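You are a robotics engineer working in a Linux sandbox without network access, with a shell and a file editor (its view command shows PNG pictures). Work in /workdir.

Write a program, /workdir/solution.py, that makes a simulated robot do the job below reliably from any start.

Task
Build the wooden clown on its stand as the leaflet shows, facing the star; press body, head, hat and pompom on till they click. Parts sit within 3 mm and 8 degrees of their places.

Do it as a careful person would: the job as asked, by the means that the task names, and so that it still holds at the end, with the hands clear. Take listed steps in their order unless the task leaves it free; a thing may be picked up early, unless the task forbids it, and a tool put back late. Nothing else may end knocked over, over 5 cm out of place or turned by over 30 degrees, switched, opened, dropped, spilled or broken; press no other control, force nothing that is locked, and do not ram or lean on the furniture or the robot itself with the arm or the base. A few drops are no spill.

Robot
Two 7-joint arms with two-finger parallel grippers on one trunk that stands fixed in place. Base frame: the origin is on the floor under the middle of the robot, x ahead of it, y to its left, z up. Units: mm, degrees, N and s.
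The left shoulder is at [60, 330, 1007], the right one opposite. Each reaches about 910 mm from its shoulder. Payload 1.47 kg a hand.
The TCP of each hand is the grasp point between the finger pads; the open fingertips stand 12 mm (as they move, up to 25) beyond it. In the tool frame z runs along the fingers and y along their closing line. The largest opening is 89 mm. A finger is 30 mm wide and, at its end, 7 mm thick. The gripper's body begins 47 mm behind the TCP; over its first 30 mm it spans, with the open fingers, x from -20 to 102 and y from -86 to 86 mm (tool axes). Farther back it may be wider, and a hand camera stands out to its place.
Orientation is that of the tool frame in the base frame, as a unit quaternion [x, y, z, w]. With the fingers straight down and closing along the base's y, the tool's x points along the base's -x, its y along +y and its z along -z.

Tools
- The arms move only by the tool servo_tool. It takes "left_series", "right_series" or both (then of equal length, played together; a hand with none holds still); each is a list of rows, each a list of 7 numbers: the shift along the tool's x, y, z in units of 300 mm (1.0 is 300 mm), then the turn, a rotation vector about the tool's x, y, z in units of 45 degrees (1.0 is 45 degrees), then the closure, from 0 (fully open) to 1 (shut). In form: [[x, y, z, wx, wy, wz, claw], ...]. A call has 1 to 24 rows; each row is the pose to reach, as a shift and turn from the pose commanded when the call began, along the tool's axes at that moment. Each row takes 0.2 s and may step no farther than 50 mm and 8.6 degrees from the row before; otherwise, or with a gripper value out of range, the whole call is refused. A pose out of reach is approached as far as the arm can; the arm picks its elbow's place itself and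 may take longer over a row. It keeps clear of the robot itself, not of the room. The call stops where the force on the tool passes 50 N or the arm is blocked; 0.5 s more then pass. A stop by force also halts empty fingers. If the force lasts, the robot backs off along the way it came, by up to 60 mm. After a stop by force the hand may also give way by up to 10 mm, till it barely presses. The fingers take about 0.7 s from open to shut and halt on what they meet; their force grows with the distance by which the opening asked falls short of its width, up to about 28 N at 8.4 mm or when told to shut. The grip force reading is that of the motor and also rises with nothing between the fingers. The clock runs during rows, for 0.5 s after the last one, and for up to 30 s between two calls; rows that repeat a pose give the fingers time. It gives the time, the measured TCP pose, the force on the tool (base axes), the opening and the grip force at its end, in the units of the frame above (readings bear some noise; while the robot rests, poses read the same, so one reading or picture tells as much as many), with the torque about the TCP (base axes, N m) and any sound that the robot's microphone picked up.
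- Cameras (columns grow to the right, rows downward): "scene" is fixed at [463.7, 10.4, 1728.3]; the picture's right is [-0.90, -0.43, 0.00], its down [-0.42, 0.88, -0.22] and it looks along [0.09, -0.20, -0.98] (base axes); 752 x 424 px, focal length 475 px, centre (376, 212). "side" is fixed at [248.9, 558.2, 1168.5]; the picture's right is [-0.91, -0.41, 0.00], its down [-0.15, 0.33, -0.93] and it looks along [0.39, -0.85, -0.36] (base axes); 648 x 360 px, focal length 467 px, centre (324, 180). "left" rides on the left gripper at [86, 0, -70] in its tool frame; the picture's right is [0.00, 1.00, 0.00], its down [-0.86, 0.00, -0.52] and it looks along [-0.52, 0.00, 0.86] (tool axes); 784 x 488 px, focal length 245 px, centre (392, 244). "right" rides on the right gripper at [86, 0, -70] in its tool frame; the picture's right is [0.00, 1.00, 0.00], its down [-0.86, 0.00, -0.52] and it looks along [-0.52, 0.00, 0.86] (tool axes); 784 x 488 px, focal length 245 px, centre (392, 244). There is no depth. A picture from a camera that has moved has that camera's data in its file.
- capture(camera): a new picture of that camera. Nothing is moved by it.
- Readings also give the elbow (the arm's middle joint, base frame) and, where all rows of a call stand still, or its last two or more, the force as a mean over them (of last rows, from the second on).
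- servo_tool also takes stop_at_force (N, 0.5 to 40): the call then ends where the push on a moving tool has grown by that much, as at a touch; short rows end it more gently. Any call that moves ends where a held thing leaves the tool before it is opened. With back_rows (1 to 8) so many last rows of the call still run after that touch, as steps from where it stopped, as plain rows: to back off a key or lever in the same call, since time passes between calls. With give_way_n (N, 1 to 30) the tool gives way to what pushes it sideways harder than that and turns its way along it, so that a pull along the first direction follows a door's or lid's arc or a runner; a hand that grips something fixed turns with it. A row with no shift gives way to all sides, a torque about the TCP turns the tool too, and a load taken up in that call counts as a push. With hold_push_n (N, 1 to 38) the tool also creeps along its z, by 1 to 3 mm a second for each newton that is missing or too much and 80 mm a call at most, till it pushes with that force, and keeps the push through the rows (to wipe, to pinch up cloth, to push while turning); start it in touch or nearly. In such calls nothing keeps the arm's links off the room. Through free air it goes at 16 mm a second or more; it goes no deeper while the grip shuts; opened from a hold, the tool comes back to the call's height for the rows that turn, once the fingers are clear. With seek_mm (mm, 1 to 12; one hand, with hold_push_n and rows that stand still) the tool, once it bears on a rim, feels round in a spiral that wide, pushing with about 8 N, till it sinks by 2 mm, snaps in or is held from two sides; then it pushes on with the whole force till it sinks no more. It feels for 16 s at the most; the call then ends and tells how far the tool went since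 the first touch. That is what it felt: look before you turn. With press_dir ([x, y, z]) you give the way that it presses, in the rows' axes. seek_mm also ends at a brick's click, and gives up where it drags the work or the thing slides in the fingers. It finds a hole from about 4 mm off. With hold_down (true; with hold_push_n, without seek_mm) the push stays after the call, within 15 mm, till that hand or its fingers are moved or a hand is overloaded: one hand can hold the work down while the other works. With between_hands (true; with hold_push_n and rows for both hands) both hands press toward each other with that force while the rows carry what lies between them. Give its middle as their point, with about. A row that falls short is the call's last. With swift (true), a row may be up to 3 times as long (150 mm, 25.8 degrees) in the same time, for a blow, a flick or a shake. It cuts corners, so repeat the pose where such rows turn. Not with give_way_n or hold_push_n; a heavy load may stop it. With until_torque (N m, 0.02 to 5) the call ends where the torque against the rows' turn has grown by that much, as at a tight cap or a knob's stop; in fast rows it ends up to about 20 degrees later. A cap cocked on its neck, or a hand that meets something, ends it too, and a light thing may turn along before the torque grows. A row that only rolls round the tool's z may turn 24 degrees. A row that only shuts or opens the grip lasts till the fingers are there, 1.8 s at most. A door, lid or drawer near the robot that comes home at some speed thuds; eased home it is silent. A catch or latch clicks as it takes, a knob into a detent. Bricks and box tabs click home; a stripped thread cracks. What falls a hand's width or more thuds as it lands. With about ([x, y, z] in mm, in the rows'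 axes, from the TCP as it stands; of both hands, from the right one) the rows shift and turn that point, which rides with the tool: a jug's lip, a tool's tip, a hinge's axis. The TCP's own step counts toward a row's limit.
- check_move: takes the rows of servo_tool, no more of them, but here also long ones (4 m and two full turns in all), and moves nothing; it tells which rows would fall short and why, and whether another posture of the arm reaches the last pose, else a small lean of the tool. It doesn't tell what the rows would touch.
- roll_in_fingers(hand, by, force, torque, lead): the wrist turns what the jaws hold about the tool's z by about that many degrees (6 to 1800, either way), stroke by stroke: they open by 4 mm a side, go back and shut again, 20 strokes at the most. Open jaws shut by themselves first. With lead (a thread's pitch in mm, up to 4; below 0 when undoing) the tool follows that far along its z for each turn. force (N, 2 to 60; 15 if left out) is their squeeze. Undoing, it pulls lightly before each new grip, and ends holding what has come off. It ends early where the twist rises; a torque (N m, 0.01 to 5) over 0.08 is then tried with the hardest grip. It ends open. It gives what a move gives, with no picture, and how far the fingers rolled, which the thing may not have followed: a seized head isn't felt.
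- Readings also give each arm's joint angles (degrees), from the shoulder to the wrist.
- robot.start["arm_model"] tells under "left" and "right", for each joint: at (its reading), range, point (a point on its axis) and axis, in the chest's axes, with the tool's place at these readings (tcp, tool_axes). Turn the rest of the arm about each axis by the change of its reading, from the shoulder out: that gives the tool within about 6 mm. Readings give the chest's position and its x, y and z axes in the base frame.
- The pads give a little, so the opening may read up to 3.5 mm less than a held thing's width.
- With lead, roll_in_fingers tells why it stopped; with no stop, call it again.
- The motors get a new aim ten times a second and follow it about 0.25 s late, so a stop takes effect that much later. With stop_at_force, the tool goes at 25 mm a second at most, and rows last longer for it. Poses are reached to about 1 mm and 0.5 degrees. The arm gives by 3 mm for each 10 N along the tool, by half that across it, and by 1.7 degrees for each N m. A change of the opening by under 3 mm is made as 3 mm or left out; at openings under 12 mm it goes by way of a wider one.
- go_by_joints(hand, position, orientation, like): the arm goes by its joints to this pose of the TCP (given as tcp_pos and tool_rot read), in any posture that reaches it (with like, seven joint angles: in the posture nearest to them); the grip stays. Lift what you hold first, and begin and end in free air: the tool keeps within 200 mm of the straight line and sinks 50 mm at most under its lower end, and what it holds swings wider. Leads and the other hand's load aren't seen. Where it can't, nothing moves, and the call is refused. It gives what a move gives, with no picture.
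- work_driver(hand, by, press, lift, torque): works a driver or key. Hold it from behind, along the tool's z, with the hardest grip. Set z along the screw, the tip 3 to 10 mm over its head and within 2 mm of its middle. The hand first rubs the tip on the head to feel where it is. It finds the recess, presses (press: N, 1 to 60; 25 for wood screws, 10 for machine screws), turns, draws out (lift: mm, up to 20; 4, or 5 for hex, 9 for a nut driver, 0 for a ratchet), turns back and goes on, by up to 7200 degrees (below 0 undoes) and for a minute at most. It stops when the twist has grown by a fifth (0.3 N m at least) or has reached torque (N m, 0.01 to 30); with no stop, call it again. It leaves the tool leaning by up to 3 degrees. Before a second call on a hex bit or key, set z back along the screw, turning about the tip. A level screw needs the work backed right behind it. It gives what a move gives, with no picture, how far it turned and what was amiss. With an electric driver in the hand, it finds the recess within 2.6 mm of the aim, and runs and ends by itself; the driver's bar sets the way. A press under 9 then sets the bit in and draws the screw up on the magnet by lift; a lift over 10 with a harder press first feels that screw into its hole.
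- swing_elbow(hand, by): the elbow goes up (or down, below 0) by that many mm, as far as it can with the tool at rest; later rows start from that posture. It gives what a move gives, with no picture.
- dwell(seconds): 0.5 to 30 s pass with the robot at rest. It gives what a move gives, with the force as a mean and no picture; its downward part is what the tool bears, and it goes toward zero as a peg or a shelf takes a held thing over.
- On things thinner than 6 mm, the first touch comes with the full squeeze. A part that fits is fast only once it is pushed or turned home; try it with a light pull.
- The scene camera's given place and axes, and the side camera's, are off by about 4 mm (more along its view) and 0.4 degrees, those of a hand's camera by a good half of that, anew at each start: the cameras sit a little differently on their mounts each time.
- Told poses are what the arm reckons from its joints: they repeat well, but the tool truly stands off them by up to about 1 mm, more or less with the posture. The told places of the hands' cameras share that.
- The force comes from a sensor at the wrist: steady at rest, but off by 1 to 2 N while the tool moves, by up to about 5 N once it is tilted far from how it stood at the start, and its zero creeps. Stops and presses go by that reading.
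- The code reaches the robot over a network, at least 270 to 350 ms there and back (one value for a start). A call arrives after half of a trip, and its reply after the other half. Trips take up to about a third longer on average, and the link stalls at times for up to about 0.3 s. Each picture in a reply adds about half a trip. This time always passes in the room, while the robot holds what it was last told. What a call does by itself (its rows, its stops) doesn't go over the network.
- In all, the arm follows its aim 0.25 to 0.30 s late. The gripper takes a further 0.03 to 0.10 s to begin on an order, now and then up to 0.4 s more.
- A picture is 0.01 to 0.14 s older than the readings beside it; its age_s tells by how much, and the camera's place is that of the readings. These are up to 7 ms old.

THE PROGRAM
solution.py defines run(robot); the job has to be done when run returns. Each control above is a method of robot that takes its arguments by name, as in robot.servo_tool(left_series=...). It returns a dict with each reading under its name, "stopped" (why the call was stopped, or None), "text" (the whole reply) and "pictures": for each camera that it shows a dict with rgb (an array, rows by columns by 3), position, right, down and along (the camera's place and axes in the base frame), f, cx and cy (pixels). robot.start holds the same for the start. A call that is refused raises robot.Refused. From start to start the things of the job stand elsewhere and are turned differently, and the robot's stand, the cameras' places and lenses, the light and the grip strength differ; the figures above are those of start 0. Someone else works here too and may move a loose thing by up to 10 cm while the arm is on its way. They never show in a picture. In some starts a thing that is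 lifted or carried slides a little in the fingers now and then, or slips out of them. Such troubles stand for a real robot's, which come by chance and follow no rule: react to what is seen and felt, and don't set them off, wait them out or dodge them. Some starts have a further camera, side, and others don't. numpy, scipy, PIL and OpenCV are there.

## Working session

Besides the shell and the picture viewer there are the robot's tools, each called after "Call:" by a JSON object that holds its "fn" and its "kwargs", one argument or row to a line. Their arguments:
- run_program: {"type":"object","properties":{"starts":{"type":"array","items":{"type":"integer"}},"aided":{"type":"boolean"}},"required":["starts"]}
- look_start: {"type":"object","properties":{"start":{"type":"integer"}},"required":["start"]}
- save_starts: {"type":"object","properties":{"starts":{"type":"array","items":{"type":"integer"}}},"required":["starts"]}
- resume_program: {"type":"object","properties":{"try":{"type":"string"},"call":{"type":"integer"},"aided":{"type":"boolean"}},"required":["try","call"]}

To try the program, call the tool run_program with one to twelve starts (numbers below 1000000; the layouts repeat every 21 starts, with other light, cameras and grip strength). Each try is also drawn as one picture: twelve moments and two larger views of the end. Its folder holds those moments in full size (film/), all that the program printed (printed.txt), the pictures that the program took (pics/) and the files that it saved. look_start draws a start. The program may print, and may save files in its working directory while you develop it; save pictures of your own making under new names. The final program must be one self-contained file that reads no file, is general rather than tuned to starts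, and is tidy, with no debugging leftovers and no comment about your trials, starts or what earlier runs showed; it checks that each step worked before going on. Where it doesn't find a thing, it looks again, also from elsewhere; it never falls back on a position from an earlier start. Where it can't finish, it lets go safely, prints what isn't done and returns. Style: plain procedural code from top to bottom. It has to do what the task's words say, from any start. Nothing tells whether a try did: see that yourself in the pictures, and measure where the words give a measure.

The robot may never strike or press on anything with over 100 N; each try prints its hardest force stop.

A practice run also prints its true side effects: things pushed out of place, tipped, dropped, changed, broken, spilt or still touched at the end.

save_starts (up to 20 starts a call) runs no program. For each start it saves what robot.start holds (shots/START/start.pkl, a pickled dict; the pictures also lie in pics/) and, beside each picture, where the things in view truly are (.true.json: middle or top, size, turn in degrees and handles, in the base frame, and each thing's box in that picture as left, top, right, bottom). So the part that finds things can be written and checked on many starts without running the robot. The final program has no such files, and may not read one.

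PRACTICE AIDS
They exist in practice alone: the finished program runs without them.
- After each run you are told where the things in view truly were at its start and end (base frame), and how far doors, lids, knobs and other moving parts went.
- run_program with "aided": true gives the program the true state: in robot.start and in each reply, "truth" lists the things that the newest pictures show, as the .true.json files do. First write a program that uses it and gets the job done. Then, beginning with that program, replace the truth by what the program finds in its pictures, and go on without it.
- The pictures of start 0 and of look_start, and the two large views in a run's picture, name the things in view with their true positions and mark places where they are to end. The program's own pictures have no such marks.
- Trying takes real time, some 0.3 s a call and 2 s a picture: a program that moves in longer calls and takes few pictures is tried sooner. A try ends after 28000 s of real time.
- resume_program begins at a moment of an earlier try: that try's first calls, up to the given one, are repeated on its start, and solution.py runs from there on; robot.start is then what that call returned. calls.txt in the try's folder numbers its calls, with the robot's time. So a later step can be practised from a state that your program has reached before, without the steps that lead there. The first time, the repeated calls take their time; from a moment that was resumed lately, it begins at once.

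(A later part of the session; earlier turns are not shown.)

```bash
cd /workdir && ls && wc -l src/*.py && cat src/a_head.py src/a_log.py
```

```text
ba_dev.py
bench.py
build.py
calfit.py
crop.py
crops.py
dev.py
e.py
e1.py
e2.py
e3.py
e4.py
e5.py
ed.py
geo.py
groups.py
hard.py
kin.py
lg
lib0.py
lib1.py
mkroom.py
mont.py
pics
pom.py
pom2.py
pom3.py
py
raw.py
rooms
runs
shapefit.py
shapes.tpl
shapevals.pkl
shots
show_truth.py
solution.py
src
src_014
src_015
src_016
start0
tp.py
v.py
when.py
x_collect.py
x_survey.py
   112 src/a_head.py
    28 src/a_log.py
    62 src/b_shapes.py
    43 src/b_shapes2.py
    90 src/b_shapes3.py
   300 src/c_vision.py
   264 src/c_vision2.py
   428 src/d_arms.py
   198 src/e_survey.py
   367 src/f_plan.py
   632 src/g_hands.py
   133 src/h_job.py
  2657 total
"""Builds the wooden clown on its stand.

The hand cameras survey the table and calibrate themselves, and a model of every part is fitted
to the pictures.  Each part is then picked up, passed to the other hand or set down again where
the first grip does not suit its place, lined up over its peg while the free hand watches,
lowered by feel, pressed home if it clicks, and checked.

Units are mm, degrees and N.  A pose is a 4 x 4 matrix in the base frame.
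"""
import cv2
import numpy as np
from scipy import ndimage
from scipy.sparse.csgraph import dijkstra
from scipy.spatial import ConvexHull, KDTree
from scipy.spatial.transform import Rotation

HANDS = ('right', 'left')
OTHER = {'right': 'left', 'left': 'right'}
FULL_OPENING = 88.9
UP = np.array([0.0, 0.0, 1.0])
RNG = np.random.default_rng(0)

STEPS = dict(      # the leaflet: each part's seats on the stand (x, y, z, turn), how far its peg goes in, and whose it is
    shoe=dict(seats=((-15, 0, 14.5, 0), (15, 0, 14.5, 0)), entry=59.5, carrier='stand'),
    frill=dict(seats=((-15, 0, 26.8, 0), (15, 0, 26.8, 0)), entry=47.2, carrier='stand'),
    bead=dict(seats=((-15, 0, 35, 0), (15, 0, 35, 0)), entry=39, carrier='stand'),
    body=dict(seats=((0, 0, 59.6, 0),), entry=14.4, carrier='stand'),
    arm=dict(seats=((-19, 0, 98.2, 180), (19, 0, 98.2, 0)), entry=10.4, carrier='body'),
    ruff=dict(seats=((0, 0, 113, 0),), entry=22.5, carrier='body'),
    head=dict(seats=((0, 0, 122.4, 0),), entry=13.2, carrier='body'),
    hair=dict(seats=((0, 0, 162.4, 0),), entry=20, carrier='head'),
    hat=dict(seats=((0, 0, 170.6, 0),), entry=11.8, carrier='head'),
    pompom=dict(seats=((0, 0, 196.6, 0),), entry=7, carrier='hat'),
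    balloon=dict(seats=((42, 28, 2, 0),), entry=12, carrier='stand'))
CLICKING = dict(body=(52.8, 8), head=(39.9, 5.8), hat=(25.9, 5), pompom=(16, 0))   # top face and width of the peg on it
LOOSE = ('shoe', 'frill', 'bead', 'ruff', 'hair', 'balloon')
ROUND = ('frill', 'bead', 'ruff', 'hair', 'hat', 'pompom', 'balloon')
TWO_SIDED = ('frill', 'bead', 'ruff', 'hair')

LINK = {}      # the robot, and how many clicks it has heard
ARMS = {}      # for each hand: its kinematic chain, its readings, its camera and what it holds
ROOM = {}      # table, wall, leaflet and clutter, as surveyed
THINGS = []    # the stand, the rack and the parts, as last seen


# ---------------------------------------------------------------- poses

def frame(position=(0, 0, 0), rotation=np.eye(3)):
    """A pose, or an array of poses, from positions and rotation matrices."""
    position, rotation = np.asarray(position, float), np.asarray(rotation, float)
    pose = np.zeros(np.broadcast_shapes(position.shape[:-1], rotation.shape[:-2]) + (4, 4))
    pose[..., :3, :3], pose[..., :3, 3], pose[..., 3, 3] = rotation, position, 1
    return pose


def turn(axes, *angles):
    """Rotation matrices for successive turns about the moving axes, as in turn('ZY', 90, 45)."""
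    angles = np.stack(np.broadcast_arrays(*angles), -1)
    matrices = Rotation.from_euler(axes, angles.reshape(-1, len(axes)), degrees=True).as_matrix()
    return matrices.reshape(angles.shape[:-1] + (3, 3))


def from_vector(vector):
    return Rotation.from_rotvec(vector, degrees=True).as_matrix()


def to_vector(rotation):
    return Rotation.from_matrix(rotation).as_rotvec(degrees=True)


def invert(pose):
    back = np.swapaxes(pose[..., :3, :3], -1, -2)
    return frame(-(back @ pose[..., :3, 3:])[..., 0], back)


def apply(pose, points):
    """Points (n x 3) carried by a pose, or by each of several poses."""
    return points @ np.swapaxes(pose[..., :3, :3], -1, -2) + pose[..., None, :3, 3]


def shifted(pose, shift):
    return frame(pose[..., :3, 3] + shift, pose[..., :3, :3])


def backed(tools, distance):
    return shifted(tools, -distance * tools[..., :3, 2])


def length(vectors):
    return np.sqrt((np.asarray(vectors) ** 2).sum(-1))


def unit(vectors):
    return vectors / (length(vectors)[..., None] + 1e-12)


def angle_between(a, b):
    return np.degrees(np.arccos(np.clip((unit(a) * unit(b)).sum(-1), -1, 1)))


def swing_between(a, b):
    """The least turn that takes one direction to another."""
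    return from_vector(unit(np.cross(a, b)) * angle_between(a, b)[..., None])


def heading(vector):
    return np.degrees(np.arctan2(vector[..., 1], vector[..., 0]))


def aim(azimuth, tilt, roll=0.0):
    """Tool axes with the fingers tilted from straight down towards an azimuth; camera uppermost at no roll."""
    return turn('ZY', azimuth, -np.asarray(tilt)) @ np.diag([1.0, -1.0, -1.0]) @ turn('Z', roll)
import json, time, pickle  # DEV
from PIL import Image  # DEV
np.set_printoptions(precision=1, suppress=True, linewidth=220)  # DEV
DEV = dict(count=0, tag='', t0=time.time())  # DEV
def log(*words): print('[%.0f|%.0f]' % (LINK.get('time', 0), time.process_time()), *words, flush=True, file=DEV.get('out') or DEV.setdefault('out', open('log.txt', 'w')))  # DEV
def remarks(reply): return ' | '.join(l for l in reply['text'].split('\n') if not l.startswith(('left_', 'right_', 'chest', 'time', 'truth')))[:400]  # DEV
def keep(picture, shot):  # DEV
    DEV['count'] += 1  # DEV
    picture['name'] = name = 'p%03d' % DEV['count']  # DEV
    DEV['truth'] = shot.get('truth')  # DEV
    Image.fromarray(picture['raw']).save(name + '.png', compress_level=1)  # DEV
    state = dict(hand=picture['hand'], told=picture['told'], pose=picture['pose'], f=picture['f'], centre=picture['centre'], truth=shot.get('truth'), tag=DEV['tag'], time=LINK['time'],  # DEV
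                 arms={h: {k: ARMS[h].get(k) for k in ('pose', 'opening', 'joints', 'mount', 'table', 'grip')} for h in HANDS},  # DEV
                 things=[{k: v for k, v in t.items() if k in ('kind', 'pose', 'seat', 'lost', 'fallen', 'inspected', 'clicked', 'score', 'fault', 'misses')} for t in THINGS], room={k: v for k, v in ROOM.items() if k != 'clutter'}, loads={h: next((i for i, t in enumerate(THINGS) if t is ARMS[h]['load']), None) for h in HANDS})  # DEV
    pickle.dump(state, open(name + '.pkl', 'wb'))  # DEV
    log('picture', name, picture['hand'], DEV['tag'])  # DEV
KIND = {'doll stand': 'stand', 'clown shoe': 'shoe', 'ankle frill': 'frill', 'striped leg bead': 'bead', 'clown body': 'body', 'clown arm': 'arm', 'neck ruff': 'ruff', 'clown head': 'head', 'yarn hair ring': 'hair', 'clown hat': 'hat', 'pompom': 'pompom', 'wooden balloon': 'balloon'}  # DEV
def true_of(thing):  # DEV
    here = apply(thing['pose'], MODELS[thing['kind']]['box'][None])[0]  # DEV
    return min([t for t in DEV.get('truth') or [] if KIND.get(t['name']) == thing['kind']], key=lambda t: length(here - t['centre']), default=None), here  # DEV
def truth_error(thing):  # DEV
    t, here = true_of(thing)  # DEV
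    if t is None: return ''  # DEV
    return '<err %s tilt %.0f/%.0f yaw %.0f>' % (here - t['centre'], angle_between(thing['pose'][:3, 2], UP), t['tilt'], 0 if thing['kind'] in ROUND else (heading(thing['pose'][:3, 0]) - t['yaw'] + 180) % 360 - 180)  # DEV
def true_seat(thing):  # DEV
    t, s = true_of(thing)[0], true_of(the('stand'))[0]  # DEV
    if t is None or s is None: return ''  # DEV
    return '%s size %s tilt %s yaw %.0f' % ((np.array(t['centre']) - np.r_[s['centre'][:2], 740]) @ turn('Z', s['yaw']), t['size'], t['tilt'], (t['yaw'] - s['yaw'] + 180) % 360 - 180)  # DEV
```

```bash
cd /workdir && cat src/h_job.py src/g_hands.py
```

```text
# ---------------------------------------------------------------- the job

ACTIONS = {'pick': pick, 'pass': pass_over, 'set down': set_down, 'mount': mount, 'shove': shove}


def free_seats(kind):
    taken = [thing['seat'][0, 3] for thing in placed_things() if thing['kind'] == kind]
    return [frame(seat[:3], turn('Z', seat[3])) for seat in STEPS[kind]['seats'] if seat[0] not in taken]


def unfinished(kind):
    """The parts of a kind that are still to be worked on, the most pressing first."""
    parts = [thing for thing in THINGS if thing['kind'] == kind
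             and ('seat' not in thing or thing['fault'] and thing.get('corrections', 0) + thing.get('searches', 0) < 5)]
    return sorted(parts, key=lambda part: (not holder_of(part), 'seat' not in part, part.get('setbacks', 0) // 3,
                                           not part.get('fallen'), not part.get('lost')))


def move_balloon(part):
    """Plants the balloon in another hole of its rack, if that lets a hand get at a part; tells whether it does."""
    balloon, step = the('balloon'), STEPS['balloon']
    former, costs = balloon['pose'], {}
    if (balloon is part or balloon.get('lost') or 'seat' in balloon or balloon.get('moves', 0) > 3 or former[2, 2] < 0.9
            or length(centre_of(balloon) - centre_of(part)) > 220):
        return False
    for along in RACK_HOLES:
        balloon['pose'] = the('rack')['pose'] @ frame((along, 0, 2))
        if length(balloon['pose'][:3, 3] - former[:3, 3]) > 30:
            costs[along] = pick_cost(part) + pick_cost(balloon)
    balloon['pose'] = former
    if not np.isfinite(min(costs.values())):
        return False
    log('move balloon', costs)  # DEV
    STEPS['balloon'] = dict(seats=((min(costs, key=costs.get), 0, 2, 0),), entry=14, carrier='rack')
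    try:
        do_step('balloon')
    finally:
        STEPS['balloon'] = step
        balloon.pop('seat', None)
        balloon.update(moves=balloon.get('moves', 0) + 1, corrections=0, misses=0)
    return True


def advance(part):
    """Does the next thing that a part needs."""
    kind, stand = part['kind'], the('stand')
    for hand in HANDS:
        if ARMS[hand]['load'] is not part:
            put_away(hand)
    if stand.get('lost'):
        return find_again(stand)
    if part.get('lost'):
        return find_again(part)
    if 'seat' in part:
        return put_right(part)
    hand = holder_of(part)
    doubtful = kind in MARKED or part.get('fallen') or part['score'] < SURE[kind]
    if doubtful and not part.get('looked') and not hand:
        return inspect(part)
    failures = part.get('setbacks', 0) - ARMS[hand]['since'] if hand else 0
    seats = [place_of(kind, seat) for seat in free_seats(kind)]
    moves = plan_moves(part, seats, failures > 2) if (failures < 6 if hand else part.get('misses', 0) < 4) else []
    if not moves and hand:
        return put_away(hand)
    if not moves and not part.get('looked'):
        return inspect(part)
    if not moves and move_balloon(part):
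        return
    for move in moves or [plan_shove(part)]:
        DEV['tag'] = kind + ' ' + move['action']; log('==', DEV['tag'], move['hand'], 'tilt %.0f' % angle_between((move.get('place', np.eye(4)) @ move.get('grip', move.get('tool')))[:3, 2], -UP), 'width', move.get('width'))  # DEV
        ACTIONS[move['action']](part, move)
    for arm in ARMS.values():
        arm['barred'] = []


def do_step(kind):
    """Works on the parts of one step of the leaflet; tells whether they all sit as they should."""
    for _ in range(15 + 12 * len(STEPS[kind]['seats'])):
        if not unfinished(kind) or any(thing.get('lost') and thing.get('searches', 0) > 1
                                       for thing in unfinished(kind) + [the('stand')]):
            break
        part = unfinished(kind)[0]
        try:
            advance(part)
        except Setback as setback:
            log('SETBACK', setback)  # DEV
            print(setback)
            DEV['setbacks'] = DEV.get('setbacks', 0) + 1  # DEV
            if DEV['setbacks'] > 22 or LINK['time'] > 3300: return False  # DEV
            part['setbacks'] = part.get('setbacks', 0) + 1
        except Exception:  # DEV
            import traceback; log('EXCEPTION', traceback.format_exc()); print(traceback.format_exc()[-300:])  # DEV
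            DEV['setbacks'] = DEV.get('setbacks', 0) + 5  # DEV
            if DEV['setbacks'] > 22: return False  # DEV
    return not unfinished(kind)


def check_clown():
    """Looks the finished clown over for parts that have been turned or knocked off since they were placed."""
    DEV['tag'] = 'check'  # DEV
    parts = [part for part in placed_things() if part['kind'] in ('shoe', 'arm', 'head', 'pompom', 'balloon')]
    pictures = views_of(centre_of(the('body')), (70, 70, 45), placed_things())
    for part in parts if pictures else []:
        part['corrections'] = 1
        judge_seat(part, pictures)


def clear_hands():
    for hand in HANDS:
        try:
            put_away(hand)
            park(hand)
        except Setback as setback:
            print(setback)


def run(robot):
    LINK['robot'] = robot
    build_models()
    build_colour_table()
    load_arms(robot.start)
    try:
        survey(robot.start)
        if all(do_step(kind) for kind in STEPS):
            check_clown()
            all(do_step(kind) for kind in STEPS)
    except Setback as setback:
        print(setback)
    clear_hands()
    left = [thing for thing in THINGS if thing['kind'] in STEPS and ('seat' not in thing or thing['fault'])]
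    for part in left:
        print('not done: the %s %s' % (part['kind'], part['fault'] if 'seat' in part else 'is not mounted'))
    print('the clown is built' if THINGS and not left else 'the clown is not finished')
# ---------------------------------------------------------------- keeping track of things

STAND_LEEWAY = (np.eye(3), (2, 2, 0.3), (0.05, 0.05, 2))
CARRIER_LEEWAY = (np.eye(3), (1.5, 1.5, 1), (0.7, 0.7, 2))
PLACED_LEEWAY = (np.eye(3), (1, 1, 1.5), (2, 2, 8))
MARKED = (*SPINS, 'pompom')                                     # only small marks show how these lie
PLAIN = ('stand', 'shoe', 'body', 'head', 'arm', 'balloon')     # these show a sharp outline from all sides


def the(kind):
    return next(thing for thing in THINGS if thing['kind'] == kind)


def placed_things():
    return [thing for thing in THINGS if 'seat' in thing]


def is_missing(thing):
    """Whether the last fit showed that a thing is not where it was thought to be."""
    least = 0.55 if thing['kind'] == 'stand' else 0.42 if thing['kind'] in PLAIN else 0.3
    return thing['shown'] >= 25 and thing['support'] < least


def misfit(kind, pose, place):
    """How far a part is off a place: sideways, upward, tilted, and turned about the upright."""
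    off = invert(place) @ pose
    if kind in TWO_SIDED and off[2, 2] < 0:
        off = off @ flip(kind)
    return length(off[:2, 3]), off[2, 3], angle_between(off[:3, 2], UP), 0.0 if kind in ROUND else heading(off[:3, 0])


def aligned(kind, place, pose):
    """A place, turned as a round part already is."""
    if kind not in ROUND:
        return place
    place = place @ flip(kind) if kind in TWO_SIDED and pose[2, 2] < 0 else place
    return place @ frame(rotation=turn('Z', to_vector(place[:3, :3].T @ pose[:3, :3])[2]))


def place_of(kind, seat):
    """Where a seat is now: on what carries it, and turned as the stand has it."""
    carrier = the(STEPS[kind]['carrier'])
    if carrier['kind'] in SLABS:
        return carrier['pose'] @ seat
    return frame((carrier['pose'] @ invert(carrier['seat']) @ seat)[:3, 3], (the('stand')['pose'] @ seat)[:3, :3])


def views_of(spot, slopes, things=()):
    """Close pictures of a spot from several sides, each at its own angle from straight down."""
    pictures = []
    for hand in sorted(HANDS, key=lambda hand: length(spot - ARMS[hand]['pivots'][0])):
        if ARMS[hand]['load'] is None and len(pictures) < len(slopes):
            park(OTHER[hand])
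            for i, slope in list(enumerate(slopes))[len(pictures):]:
                azimuth = heading(spot - ARMS[hand]['pivots'][0]) + (-45, 45, 0)[i % 3]
                try:
                    pictures.append(watch(hand, spot, aim(azimuth, slope)[:, 2], things, pictures))
                except NoWay:
                    break
    return pictures


def check_presence(thing, picture):
    """Fits a thing to a new picture, if it is about where it was; else it counts as lost."""
    former = dict(thing)
    axes, shifts, turns = leeway_at_rest(thing)
    leeway = (axes, np.minimum(shifts, (4, 4, 0.4)), np.minimum(turns, (1.5, 1.5, 6)))
    fit([picture], [thing], [leeway], known_things(thing), anchor=picture['hand'])
    moved = length(centre_of(thing) - centre_of(former))
    log('still there?', thing['kind'], 'support %.2f of %d moved' % (thing['support'], thing['shown']), centre_of(thing) - centre_of(former), to_vector(thing['pose'][:3, :3] @ former['pose'][:3, :3].T), truth_error(thing))  # DEV
    if is_missing(thing) or moved > 8:
        thing.update(pose=former['pose'], lost='seat' not in thing, looked=False)
        raise Setback('the %s is not where it was' % thing['kind'])
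    if thing['kind'] == 'stand':
        move_stand(former['pose'])


def move_stand(former, but=()):
    """Carries the placed parts along with the stand."""
    for thing in placed_things():
        if all(thing is not other for other in but):
            thing['pose'] = the('stand')['pose'] @ invert(former) @ thing['pose']


def inspect(part):
    """Looks closely at how a loose part lies."""
    kind = part['kind']
    slopes = (62, 62, 62) if kind == 'shoe' else (55, 55, 10)[:2 + (kind in MARKED)]
    pictures = views_of(centre_of(part), slopes, [part])
    part['looked'] = True
    if pictures:
        around = known_things(part)
        rival = look_for(pictures, kind, around, centre_of(part), 25, anywhere=True)
        best = refine(pictures, dict(part), around)
        if rival and rival['score'] > best['score'] + 0.05 * (kind not in LYING):
            best = rival
        if kind in LYING:
            best = best_spin(pictures, best, around, MODELS[kind]['rests'])
        if kind == 'pompom':
            best['pose'] = set_on_table(kind, np.eye(3), centre_of(best), anywhere=True)
            turn_to_tufts(pictures, refine(pictures, best, around), around, 0.3)
            refine(pictures, best, around)
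        best = settle(pictures, best, around)
        part.update(pose=best['pose'], score=best['score'], lost=best['score'] < SURE[kind] - 0.3)
        log('inspected', kind, 'score %.2f' % best['score'], truth_error(part))  # DEV


def search(thing, pictures, near, reach):
    """Looks for a lost thing in some pictures, and closer at a doubtful find; tells whether it is found."""
    kind, former = thing['kind'], thing['pose']
    around = [other for other in known_things(thing) if kind != 'stand' or 'seat' not in other]
    finds = []
    for anywhere in (False, True)[:1 + (kind != 'stand')]:
        finds += filter(None, [look_for(pictures, kind, around, near, reach, anywhere, 10)])
        if finds and finds[0]['score'] > SURE[kind] and not thing.get('fallen'):
            break
    finds.sort(key=lambda find: -find['score'] - 0.05 * (find['pose'][2, 2] > 0.999))
    for i, find in enumerate(finds):
        fresh = i == 0 or length(centre_of(find) - centre_of(finds[0])) > 25
        if SURE[kind] - 0.55 < find['score'] < SURE[kind] and kind != 'stand' and fresh:
            THINGS.append(find)
            try:
                inspect(find)
            finally:
                THINGS.pop()
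        if fresh and find['score'] > SURE[kind] - (0.3 if kind == 'stand' else 0.2):
            log('found again', kind, centre_of(find), 'score %.2f' % find['score'], truth_error(find))  # DEV
            thing.update(pose=find['pose'], score=find['score'], lost=False, looked=find.get('looked', False))
            if 'seat' in thing and misfit(kind, thing['pose'], place_of(kind, thing['seat']))[0] > 4:
                del thing['seat']
            if kind == 'stand' and former is not None:
                move_stand(former)
            return True
    return False


def find_again(thing):
    """Looks for a lost thing: near where it was, keeping above wherever it may be now, then all over the table."""
    clutter = ROOM['clutter']
    try:
        if thing['pose'] is not None:
            spot = centre_of(thing) * [1, 1, 0] + (ROOM['top'] + 10) * UP
            tall = points_of([thing] + placed_things() * (thing['kind'] == 'stand'))[:, 2].max()
            lid = spot + np.mgrid[-130:131:13, -130:131:13, 0:1].reshape(3, -1).T
            lid[:, 2] = tall = ROOM['top'] + 45 if thing.get('fallen') else tall
            for arm in ARMS.values():
                lid = lid[distance_to(hand_pieces(arm['opening']), apply(invert(arm['pose']), lid)) > 30]
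            ROOM['clutter'] = np.r_[clutter, lid[length(lid[:, :2] - spot[:2]) < 135]]
            pictures = views_of(spot * [1, 1, 0] + (tall + 30) * UP, (25, 25, 10))
            ROOM['clutter'] = clutter
            if search(thing, pictures, spot, 190):
                return
        for hand in HANDS:
            put_away(hand)
        if not search(thing, sweep(25), np.zeros(3), np.inf):
            thing.update(lost='seat' not in thing, searches=thing.get('searches', 0) + 1)
            raise Setback('the %s is nowhere to be seen' % thing['kind'])
    finally:
        if not thing['lost']:
            clutter = clutter[distance_to(MODELS[thing['kind']]['core'], apply(invert(thing['pose']), clutter)) > 12]
        ROOM['clutter'] = clutter


def hold_leeway(hand, slide=1.0, twist=1.0):
    """How far a held part may be off, in units of a snug hold.  It slides down the pads, along the first axis."""
    across = ARMS[hand]['pose'][:3, 1]
    down = unit(across * across[2] - UP + 0.01 * ARMS[hand]['pose'][:3, 2])
    return (np.stack([down, across, np.cross(down, across)], 1), (1.1 * slide, 0.5, 0.7 + 0.4 * twist),
            (0.5 + 0.7 * twist, 1.2 * twist, 0.5 + 0.7 * twist))


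def slid_pose(hand, pictures):
    """Of the poses to which a held part may have slid, the one that best agrees with the pictures."""
    arm, count = ARMS[hand], 400
    grips, pads = arm['grip'][None], frame((fingertip(arm['opening']) - 6) * UP)
    for scale in (1, 0.6, 0.3, 0.15):
        steps = RNG.normal(0, scale, (count, 6)) * (4, 0.3, 4, 4, 18, 4)
        grips = pads @ frame(steps[:, :3], from_vector(steps[:, 3:])) @ invert(pads) @ np.resize(grips, (count, 4, 4))
        grips = grips[np.argsort(-likeness(pictures, arm['load']['kind'], arm['pose'] @ grips))[:10]]
    return arm['pose'] @ grips[0]


def measure_hold(hand, pictures):
    """Finds how a part sits in a hand, and tells whether it has slid much.  One picture only shows a clear slide."""
    arm = ARMS[hand]
    part, around = arm['load'], known_things(arm['load'])
    kind, settled = part['kind'], arm['pose'] @ arm['settled']
< truncated lines 321-462 >
...L_OPENING) for extra in (PLAY, 14, 22)]
    gaps = [min(hand_gap(np.array([tool, backed(tool, 20)]), opening, obstacles, 5).min(),
                room_gap(apply(tool, hand_points(opening))).min() + 3) for opening in openings]
    return [opening for opening, gap in zip(openings, gaps) if gap >= min(gaps[0], 4)][-1]


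def reach_for(part, move):
    """Brings the open hand before a part and looks; gives the tool's pose for the grip."""
    hand, former = move['hand'], move['place']
    tool, part['pose'] = former @ move['grip'], former
    park(OTHER[hand])
    go_to_open(hand, tool, move['posture'], roomy_opening(tool, move['width'], obstacles_besides(part)))
    check_presence(part, snapshot(hand))
    change = part['pose'] @ invert(former)
    pads = backed(tool, 5 - fingertip(move['width']))[:3, 3]
    swing = turn('Z', 0 if part['kind'] in ROUND else to_vector(change[:3, :3])[2])
    return frame(apply(change, pads[None])[0] * [1, 1, 0] + pads * UP, swing) @ shifted(tool, -pads)


def go_to_open(hand, tool, posture, opening):
    """Brings a hand with some opening to where it comes in from; it travels with the narrower opening."""
    if opening < ARMS[hand]['opening']:
        get_clear(hand)
        set_opening(hand, opening)
    go_to(hand, backed(tool, BACK_OFF), posture)
    if opening > ARMS[hand]['opening'] + 1:
        set_opening(hand, opening)


def come_in(hand, tool):
    """Comes in along the fingers; tells whether they got there."""
    glide(hand, [backed(tool, BACK_OFF - 12)])
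    short = feel_to(hand, tool)
    if 1.0 < short < 4:
        glide(hand, [shifted(ARMS[hand]['pose'], UP)])
    return short < 4


def take_hold(hand, part, tool, width):
    arm = ARMS[hand]
    start = arm['pose']
    if come_in(hand, tool):
        set_opening(hand, 0)
        log('gripped', part['kind'], 'opening', arm['opening'], 'of', width)  # DEV
        if max(EMPTY, width - 14) < arm['opening'] < width + 5:
            across = arm['pose'][:3, 1]
            part['pose'] = shifted(part['pose'], across * (across @ (arm['pose'] - tool)[:3, 3]))
            grip = invert(arm['pose']) @ part['pose']
            arm.update(load=part, grip=grip, settled=grip, width=width, since=part.get('setbacks', 0))
            return
        set_opening(hand, max(width, arm['opening']) + PLAY)
    glide(hand, [start])
    part.update(misses=part.get('misses', 0) + 1, looked=False, fallen=True)
    raise Setback('the %s hand got no hold of the %s' % (hand, part['kind']))


def let_go(hand):
    """Opens the fingers a little and backs off along them."""
    arm = ARMS[hand]
    arm['load'] = None
    set_opening(hand, max(arm['width'], arm['opening']) + PLAY)
    glide(hand, [backed(arm['pose'], BACK_OFF)], 10)


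def put_away(hand, count=400):
    """Lays what a hand holds onto a free spot of the table, as low as it can lie while it is in the fingers."""
    arm = ARMS[hand]
    part = arm['load']
    if part is None:
        return
    park(OTHER[hand])
    kind, spots = part['kind'], free_spots(part, 4) or [arm['pose'][:3, 3]]
    axes = aim(RNG.uniform(-90, 90, count), RNG.uniform(0, 55, count), RNG.uniform(0, 360, count))
    tools = set_on_table(kind, axes @ arm['grip'][:3, :3], np.resize(spots, (count, 3))) @ invert(arm['grip'])
    corners = np.concatenate([piece['corners'] for piece in hand_pieces(arm['width'])])
    tools = shifted(tools, np.maximum(0, ROOM['top'] + 4 - apply(tools, corners)[..., 2].min(1))[:, None] * UP)
    costs, postures = rate(hand, tools, np.full(count, arm['width']), obstacles_besides(part), LIFT)
    costs += centre_of(dict(part, pose=tools @ arm['grip']))[:, 2] / 2
    goal = shifted(arm['pose'], (ROOM['top'] + 20 - arm['pose'][2, 3]) * UP)
    for i in np.argsort(costs)[:min(6, np.isfinite(costs).sum())]:
        try:
            go_to(hand, shifted(tools[i], LIFT * UP), postures[i])
        except NoWay:
            continue
        goal = shifted(tools[i], -2 * UP)
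        break
    feel_to(hand, goal, 3)
    let_go(hand)
    part.update(lost=True, fallen=True, misses=0)


def shove(part, move):
    hand = move['hand']
    park(OTHER[hand])
    go_to_open(hand, move['tool'], move['posture'], 0)
    if come_in(hand, move['tool']):
        feel_to(hand, shifted(ARMS[hand]['pose'], move['stroke']))
    pushed = (ARMS[hand]['pose'] - move['tool'])[:3, 3] @ unit(move['stroke'])
    clear = shifted(ARMS[hand]['pose'], -3 * unit(move['stroke']))
    glide(hand, [clear, backed(clear, BACK_OFF)], 10)
    part.update(pose=shifted(part['pose'], max(0, pushed - 8) * unit(move['stroke'])), lost=True, fallen=True, misses=0)


def pick(part, move):
    hand = move['hand']
    take_hold(hand, part, reach_for(part, move), move['width'])
    way = part['pose'][:3, 2] if part['kind'] == 'balloon' and part['pose'][2, 2] > 0.9 else UP
    glide(hand, [shifted(ARMS[hand]['pose'], LIFT * way)], 8)
    check_hold(hand, [snapshot(hand)])


def set_down(part, move):
    hand = move['hand']
    arm = ARMS[hand]
    park(OTHER[hand])
    go_to(hand, shifted(move['place'] @ invert(arm['grip']), LIFT * UP), move['posture'])
    check_hold(hand, [snapshot(hand)])
    tool = move['place'] @ invert(arm['grip'])
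    tool = shifted(tool, max(0, 1 - room_gap(apply(tool, hand_points(arm['opening']))).min()) * UP)
    glide(hand, [shifted(tool, 15 * UP)])
    feel_to(hand, shifted(tool, -UP), 4, 3)
    let_go(hand)
    part.update(pose=move['place'], looked=False, fallen=abs(move['place'][2, 2]) < 0.999)
    check_presence(part, snapshot(hand))


def meeting_place(part, move):
    """A pose of the part, low over a free stretch of table, at which both hands can hold it; with their postures."""
    taker, giver = move['hand'], OTHER[move['hand']]
    grips = {giver: invert(ARMS[giver]['grip']), taker: move['grip']}
    widths = {giver: ARMS[giver]['width'], taker: move['width']}
    across = unit(grips['right'][:3, 2] - grips['left'][:3, 2])
    count, obstacles = 1500, obstacles_besides(part)
    axes = (from_vector(RNG.normal(0, 22, (count, 3)) * [1, 0, 1]) @ turn('Y', RNG.uniform(0, 360, count))
            @ Rotation.align_vectors([0, 1, 0], across)[0].as_matrix())
    spots = RNG.uniform((ROOM['front'] + 50, -300, 60), (700, 150, 230), (count, 3)) + ROOM['top'] * UP
    places = frame(spots - axes @ MODELS[part['kind']]['middle'], axes)
    flat = obstacles[thin_out(obstacles * [1, 1, 0], 12), :2]
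    costs = ((spots[:, 2] - ROOM['top']) / 50 + np.maximum(0, 600 - spots[:, 0]) / 40
             + np.maximum(0, 60 - length(spots[:, None, :2] - flat).min(1)) / 30)
    live, postures = np.arange(count), {hand: np.zeros((count, 7)) for hand in HANDS}
    for hand in HANDS:
        tools = places[live] @ grips[hand]
        cost, postures[hand][live] = rate(hand, tools, np.full(len(live), widths[hand]), obstacles, 0, alone=True)
        costs[live] += cost + np.where(hand_gap(tools, widths[hand], obstacles, 30) > 25, 0, np.inf)
        live = live[np.isfinite(costs[live])]
    if len(live):
        live = live[arm_gaps('right', postures['right'][live], obstacles, postures['left'][live]) > 15]
    if not len(live):
        raise Setback('the hands find no place to meet')
    best = live[costs[live].argmin()]
    log('meeting', spots[best], 'cost %.1f' % costs[best], len(live), 'tools', [(places[best] @ grips[h])[:3, 2] for h in HANDS])  # DEV
    return places[best], {hand: postures[hand][best] for hand in HANDS}


def pass_over(part, move):
    taker, giver = move['hand'], OTHER[move['hand']]
    place, postures = meeting_place(part, move)
    park(taker)
    travel(giver, postures[giver])
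    fingers = hand_points(ARMS[giver]['width'] + PLAY)
    tool = part['pose'] @ move['grip']
    go_to_open(taker, tool, postures[taker], roomy_opening(tool, move['width'], apply(ARMS[giver]['pose'], fingers)))
    pictures = [snapshot(hand) for hand in HANDS]
    check_hold(giver, pictures)
    if hand_gap((part['pose'] @ move['grip'])[None], ARMS[taker]['opening'], apply(ARMS[giver]['pose'], fingers))[0] < 0:
        raise Setback('the fingers are in the way of each other')
    seen = refine(pictures, dict(part), known_things(part), (3, 2, 2), taker, (np.eye(3), (3, 3, 3), (1, 1, 1)))
    ARMS[giver]['load'], part['pose'] = None, seen['pose']
    try:
        take_hold(taker, part, seen['pose'] @ move['grip'], move['width'])
    except Setback:
        ARMS[giver]['load'] = part
        raise
    let_go(giver)
    check_hold(taker, [snapshot(hand) for hand in HANDS])


def side_views(hand, part, spot, coming):
    """Pictures of a held part and the peg at a spot, taken from two sides by the free hand."""
    pictures, carrier = [], the(STEPS[part['kind']]['carrier'])
    for side in (-35, 35):
        ideal = aim(heading(spot - ARMS[hand]['pivots'][0]) + side, 70)[:, 2]
        try:
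            pictures.append(watch(hand, spot + 5 * UP, ideal, [part, carrier], pictures, coming))
        except NoWay:
            break
    return pictures


def line_up(hand, part, seat, pictures):
    """Brings a held part just over its peg, looking again after each correction; gives the tool's pose at the seat."""
    arm, kind = ARMS[hand], part['kind']
    watching = bool(pictures)
    for _ in range(4):
        pictures = pictures + [snapshot(hand)]
        check_hold(hand, pictures)
        tool = aligned(kind, measure_seat(part, seat, pictures, hand), part['pose']) @ invert(arm['grip'])
        above = shifted(tool, (STEPS[kind]['entry'] + 4) * UP)
        shift, swing = (above - arm['pose'])[:3, 3], length(to_vector(above[:3, :3] @ arm['pose'][:3, :3].T))
        log('  line up: shift', shift, 'swing %.1f' % swing)  # DEV
        glide(hand, [shifted(above, 4 * UP)] * int(length(shift[:2]) > 2 or swing > 5) + [above], 10)
        if length((arm['pose'] - above)[:2, 3]) > 0.3:
            glide(hand, [above])
        if length(shift) < 2 and swing < 4:
            break
        pictures = [snapshot(OTHER[hand])] if watching else []
    return tool


def lower_onto(hand, part, seat, tool, drop):
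    """Slides a held part down its peg, to a height of drop over its seat, and makes sure that it is on."""
    arm, kind = ARMS[hand], part['kind']
    entry, clicks = STEPS[kind]['entry'], LINK['clicks']
    tool = shifted(tool, RNG.normal(0, min(0.4 * part.get('misses', 0), 1), 3) * [1, 1, 0])
    if feel_to(hand, shifted(tool, max(drop, entry - 7) * UP), 4, 1.5) < 4.5:
        feel_to(hand, shifted(tool, drop * UP), 6, 4)
    for _ in range(3):
        pictures = [snapshot(each) for each in HANDS]
        measure_hold(hand, pictures)
        place = measure_seat(part, seat, pictures, hand)
        side, height, tilt, spin = misfit(kind, part['pose'], place)
        log('descended', kind, 'side %.1f height %.1f of %.0f tilt %.1f spin %.1f' % (side, height, drop, tilt, spin), 'hand', (arm['pose'] - tool)[:3, 3], 'F', arm['force'])  # DEV
        if LINK['clicks'] == clicks and (side > 3.5 or height > entry - 2.5 or tilt > 25):
            break
        middle, upright = centre_of(part) if kind in ROUND else part['pose'][:3, 3], aligned(kind, place, part['pose'])
        swing = upright[:3, :3] @ part['pose'][:3, :3].T if tilt > 4 else turn('Z', -spin)
        goal = frame(middle, swing) @ shifted(arm['pose'], -middle)
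        if tilt > 4 or abs(spin) > 1.5:
            feel_to(hand, goal)
        down = height < drop + 3 + 1.5 * (kind in CLICKING) or LINK['clicks'] > clicks
        if down or feel_to(hand, shifted(goal, (drop - height) * UP), 8, 3) < 2:
            return
    else:
        if kind != 'shoe' or height < 25:
            return
    glide(hand, [shifted(arm['pose'], (tool[2, 3] + entry + HOVER - arm['pose'][2, 3]) * UP)], 6)
    part['misses'] = part.get('misses', 0) + 1
    raise Setback('the %s missed its peg' % kind)


def mount(part, move):
    hand, stand, kind = move['hand'], the('stand'), part['kind']
    arm, entry, clicks = ARMS[hand], STEPS[kind]['entry'], LINK['clicks']
    seat = min(free_seats(kind), key=lambda seat: misfit(kind, move['place'], place_of(kind, seat))[0])
    drop = max(0, misfit(kind, move['place'], place_of(kind, seat))[1])
    tool = move['place'] @ invert(arm['grip'])
    coming = inverse(hand, np.array([tool, backed(tool, BACK_OFF)]), move['posture'], 14)[0]
    park(OTHER[hand])
    try:
        go_to(hand, shifted(tool, (entry - drop + HOVER) * UP), move['posture'])
        check_presence(stand, snapshot(hand))
        pictures = side_views(OTHER[hand], part, place_of(kind, seat)[:3, 3] + entry * UP, coming)
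        lower_onto(hand, part, seat, line_up(hand, part, seat, pictures), drop)
        if DEV.get('peg press'): clicks += 1  # DEV
        if kind in CLICKING and LINK['clicks'] == clicks:
            press(hand)
        let_go(hand)
    finally:
        if not holder_of(part) and misfit(kind, part['pose'], place_of(kind, seat))[0] < 8:    # let go, or slipped out
            part.update(seat=seat, pose=place_of(kind, seat), clicked=LINK['clicks'] > clicks, lost=False,
                        fault='is not checked')
    judge_seat(part, [snapshot(hand), snapshot(OTHER[hand])])


def straighten(part, place):
    """Takes a placed part again, and turns it and pushes it to where it belongs."""
    kind = part['kind']
    move = plan_touch(part, *grips_for(part), aligned(kind, place, part['pose']))
    hand, clicks = move['hand'], LINK['clicks']
    take_hold(hand, part, reach_for(part, move), move['width'])
    goal = aligned(kind, place, part['pose']) @ invert(ARMS[hand]['grip'])
    feel_to(hand, shifted(goal, max(0, misfit(kind, part['pose'], place)[1]) * UP), 8, 2)
    feel_to(hand, goal, 8, 2)
    if kind in CLICKING and not part['clicked'] and LINK['clicks'] == clicks:
        press(hand)
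    let_go(hand)
    part.update(pose=place, clicked=part['clicked'] or LINK['clicks'] > clicks)


def press_home(part, place):
    """Presses on the top of a placed part with the fingertips, which hold its peg between them."""
    move = plan_touch(part, *pressing_grips(part['kind']), part['pose'])
    hand, clicks = move['hand'], LINK['clicks']
    ARMS[hand]['width'] = move['width']
    if come_in(hand, reach_for(part, move)):
        set_opening(hand, 0)
        press(hand)
    let_go(hand)
    part.update(pose=place, clicked=LINK['clicks'] > clicks, misses=part.get('misses', 0) + 1)


def put_right(part):
    """Takes a closer look at a placed part that seems faulty, and mends what this shows."""
    pictures = views_of(centre_of(part), (68, 55, 20)[:2 + (part['kind'] in SPINS)], [part])
    place = judge_seat(part, pictures) if pictures else part['pose']
    if part['fault']:
        part['corrections'] = part.get('corrections', 0) + 1
    if part['fault'] == 'is off its peg':
        part.update(lost=True, fallen=True)
    elif part['fault'] == 'has not clicked':
        press_home(part, place)
    elif part['fault'] == 'sits askew':
        straighten(part, place)
```

```bash
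cd /workdir && sed -n 175,335p src/g_hands.py
```

```text
    grips, pads = arm['grip'][None], frame((fingertip(arm['opening']) - 6) * UP)
    for scale in (1, 0.6, 0.3, 0.15):
        steps = RNG.normal(0, scale, (count, 6)) * (4, 0.3, 4, 4, 18, 4)
        grips = pads @ frame(steps[:, :3], from_vector(steps[:, 3:])) @ invert(pads) @ np.resize(grips, (count, 4, 4))
        grips = grips[np.argsort(-likeness(pictures, arm['load']['kind'], arm['pose'] @ grips))[:10]]
    return arm['pose'] @ grips[0]


def measure_hold(hand, pictures):
    """Finds how a part sits in a hand, and tells whether it has slid much.  One picture only shows a clear slide."""
    arm = ARMS[hand]
    part, around = arm['load'], known_things(arm['load'])
    kind, settled = part['kind'], arm['pose'] @ arm['settled']
    best = snug = refine(pictures, dict(part, pose=settled), around, (4, 3, 2, 2), hand, hold_leeway(hand))
    margin = (0.03 if kind in PLAIN else 0.08) * (1 + (len(pictures) == 1))
    rivals = [(shifted(settled, 4 * hold_leeway(hand)[0][:, 0]), 1), (part['pose'], 6)]
    if kind == 'pompom':
        turned = dict(snug)
        if turn_to_tufts(pictures, turned, around, 1.2):
            best, rivals = refine(pictures, turned, around, (4, 3, 2, 2), hand, hold_leeway(hand, 2, 6)), []
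    elif snug['support'] < 0.7:
        rivals.append((slid_pose(hand, pictures), 6))
    for pose, twist in rivals:
        rival = refine(pictures, dict(part, pose=pose), around, (8, 6, 4, 3, 2), hand, hold_leeway(hand, 3, twist))
        log('  rival score %.2f support %.2f against %.2f %.2f' % (rival['score'], rival['support'], best['score'], best['support']), truth_error(rival))  # DEV
        if rival['support'] > max(best['support'] + margin, 0.5) and rival['score'] > best['score']:
            best = rival
    side, height, tilt, spin = misfit(kind, best['pose'], part['pose'])
    slid = length(centre_of(best) - centre_of(part)) > 4 or max(tilt, abs(spin)) > 11
    change = invert(arm['pose']) @ best['pose'] @ invert(arm['grip'])  # DEV
    log('hold', kind, len(pictures), 'support %.2f of %d score %.2f' % (best['support'], best['shown'], best['score']), 'shift', (centre_of(best) - centre_of(part)) @ arm['pose'][:3, :3], 'turn', to_vector(change[:3, :3]), truth_error(best), 'LOOSE' * (best is not snug), 'SLID' * int(slid), 'marked %.2f' % best['marked'] if kind in SPINS else '')  # DEV
    if is_missing(best):
        carry_loads(take_readings(LINK['robot'].dwell(seconds=1.5)))
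        if abs(arm['opening'] - arm['width']) > 4 or len(pictures) > 1 and best['support'] < 0.2:
            put_away(hand)
            raise Setback('the %s is not seen in the %s hand' % (kind, hand))
    elif best is not snug or len(pictures) > 1:
        arm['grip'], part['pose'] = invert(arm['pose']) @ best['pose'], best['pose']
        if best is not snug or len(pictures) > 2:
            arm['settled'] = arm['grip']
        return slid
    return False


def check_hold(hand, pictures):
    if measure_hold(hand, pictures):
        raise Setback('the %s has slid in the fingers' % ARMS[hand]['load']['kind'])


def measure_seat(part, seat, pictures, hand):
    """Fits a part with the stand and with what carries it; gives its seat in the base frame, as a hand reckons."""
    stand, carrier = the('stand'), the(STEPS[part['kind']]['carrier'])
    things = [part, stand] + [carrier] * (carrier is not stand)
    leeways = [hold_leeway(hand) if holder_of(part) else PLACED_LEEWAY, STAND_LEEWAY, CARRIER_LEEWAY]
    formers = [thing['pose'] for thing in things]
    fit(pictures, things, leeways[:len(things)], known_things(*things), (6, 4, 3, 2, 2), hand)
    log('  fitted', ' '.join('%s %.2f/%d %s' % (t['kind'], t['support'], t['shown'], truth_error(t)) for t in things), 'spread', part.get('spread', np.zeros(6)).round(1))  # DEV
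    if is_missing(carrier):
        if stand['support'] < 0.6:
            for thing, pose in zip(things, formers):
                thing['pose'] = pose
            stand['lost'] = True
            raise Setback('the stand is not where it was')
        things.pop()['pose'] = formers[2]
    move_stand(formers[1], things)
    if holder_of(part):
        ARMS[hand]['grip'] = invert(ARMS[hand]['pose']) @ part['pose']
    return place_of(part['kind'], seat)


def hanging_pose(kind, place, pictures):
    """Of the poses in which a part may hang on its peg, the one that best agrees with the pictures."""
    count, entry = 500, STEPS[kind]['entry']
    steps = np.c_[RNG.uniform(0, entry, count), RNG.normal(0, 3, (count, 2)), RNG.uniform(-180, 180, count)]
    steps[::2, 0] = 0
    for scale in (1, 0.4, 0):
        poses = place @ frame(np.clip(steps[:, :1], 0, entry + 2) * UP, turn('XYZ', *steps[:, 1:].T))
        order = np.argsort(-likeness(pictures, kind, poses))
        steps = steps[order[np.arange(count) % 10]] + RNG.normal(0, scale, (count, 4)) * (3, 3, 3, 8)
    return poses[order[0]]


def judge_seat(part, pictures):
    """Notes as a placed part's fault what the pictures show to be wrong with it; more lenient after each correction."""
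    kind, hand, around = part['kind'], pictures[0]['hand'], known_things(part)
    part['pose'] = place_of(kind, part['seat'])
    place = measure_seat(part, part['seat'], pictures, hand)
    if part['support'] < 0.75:
        rival = dict(kind=kind, pose=hanging_pose(kind, place, pictures))
        refine(pictures, rival, around, (4, 3, 2, 2), hand, (np.eye(3), (1, 1, 2), (4, 4, 8)))
        log('  hanging support %.2f against %.2f' % (rival['support'], part['support']), truth_error(rival))  # DEV
        if rival['support'] > max(part['support'] + 0.1, 0.5):
            part.update(pose=rival['pose'], support=rival['support'])
    if kind == 'head' and spin_to_marks(pictures, part, around):
        refine(pictures, part, around, (4, 3, 2, 2), hand, PLACED_LEEWAY)
    side, height, tilt, spin = misfit(kind, part['pose'], place)
    leniency = min(part.get('corrections', 0), 3)
    if is_missing(part) or side > 4 or tilt > 25:
        part['fault'] = 'is off its peg'
    elif abs(spin) > 3.5 + (0.5 if kind == 'arm' else 1.0) * leniency:
        part['fault'] = 'sits askew'
    elif kind == 'head' and part['marked'] < 0.25 and not leniency:
        part['fault'] = 'is not checked'
    elif kind in CLICKING and not part['clicked']:
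        part['fault'] = 'has not clicked'
    elif height > 2.1 + 0.3 * leniency:
        part['fault'] = 'sits askew'
    else:
        part['fault'] = None
    log('SEAT', kind, 'side %.1f height %.1f tilt %.1f spin %.1f' % (side, height, tilt, spin), part['fault'], 'TRUE', true_seat(part))  # DEV
    return place


# ---------------------------------------------------------------- handling

def go_to(hand, pose, posture):
    joints, reached = inverse(hand, pose, posture, 14)
    if not reached[0]:
        raise Setback('the %s arm does not reach' % hand)
    travel(hand, joints[0])


def feel_to(hand, goal, force=6.0, stride=5.0):
    """Moves the tool straight to a pose, or till it touches, and leaves no push; tells how far it stays short."""
    arm = ARMS[hand]
    free = arm['force']
    for _ in range(4):
        before = arm['pose'][:3, 3]
        stopped = glide(hand, [goal], stride, stop_at_force=force)['stopped']
        short = (goal - arm['pose'])[:3, 3]
        if not stopped or length(arm['pose'][:3, 3] - before) < 1.5:
            break
    if not stopped and length(short) > 1.2 and (free - arm['force']) @ unit(short) > 1.5:
        glide(hand, [shifted(arm['pose'], -0.8 * short)])
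    return length(short)


def press(hand):
    """Pushes straight down, harder and harder, until a click is heard or the hand slides; then eases off."""
    arm, clicks = ARMS[hand], LINK['clicks']
    start, free, asked = arm['pose'][:3, 3], arm['force'], np.zeros(3)
    for _ in range(24):
        step = -2.2 * UP + 0.3 * (arm['force'] - free) * [1, 1, 0]
        if glide(hand, [shifted(arm['pose'], step)], rest=1)['stopped']:
            return
        asked += step
        if LINK['clicks'] > clicks or start[2] - arm['pose'][2, 3] > 5.5 or (arm['force'] - free)[2] > 43:
            break
    log('pressed', 'F', arm['force'] - free, 'moved', arm['pose'][:3, 3] - start, 'asked', asked, 'CLICK' * (LINK['clicks'] > clicks))  # DEV
    glide(hand, [shifted(arm['pose'], 0.92 * (arm['pose'][:3, 3] - start - asked))], 6)


def roomy_opening(tool, width, obstacles):
    """The widest useful opening that leaves the fingers as much room as a narrow one."""
    openings = [min(width + extra, FULL_OPENING) for extra in (PLAY, 14, 22)]
    gaps = [min(hand_gap(np.array([tool, backed(tool, 20)]), opening, obstacles, 5).min(),
                room_gap(apply(tool, hand_points(opening))).min() + 3) for opening in openings]
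    return [opening for opening, gap in zip(openings, gaps) if gap >= min(gaps[0], 4)][-1]


def reach_for(part, move):
```

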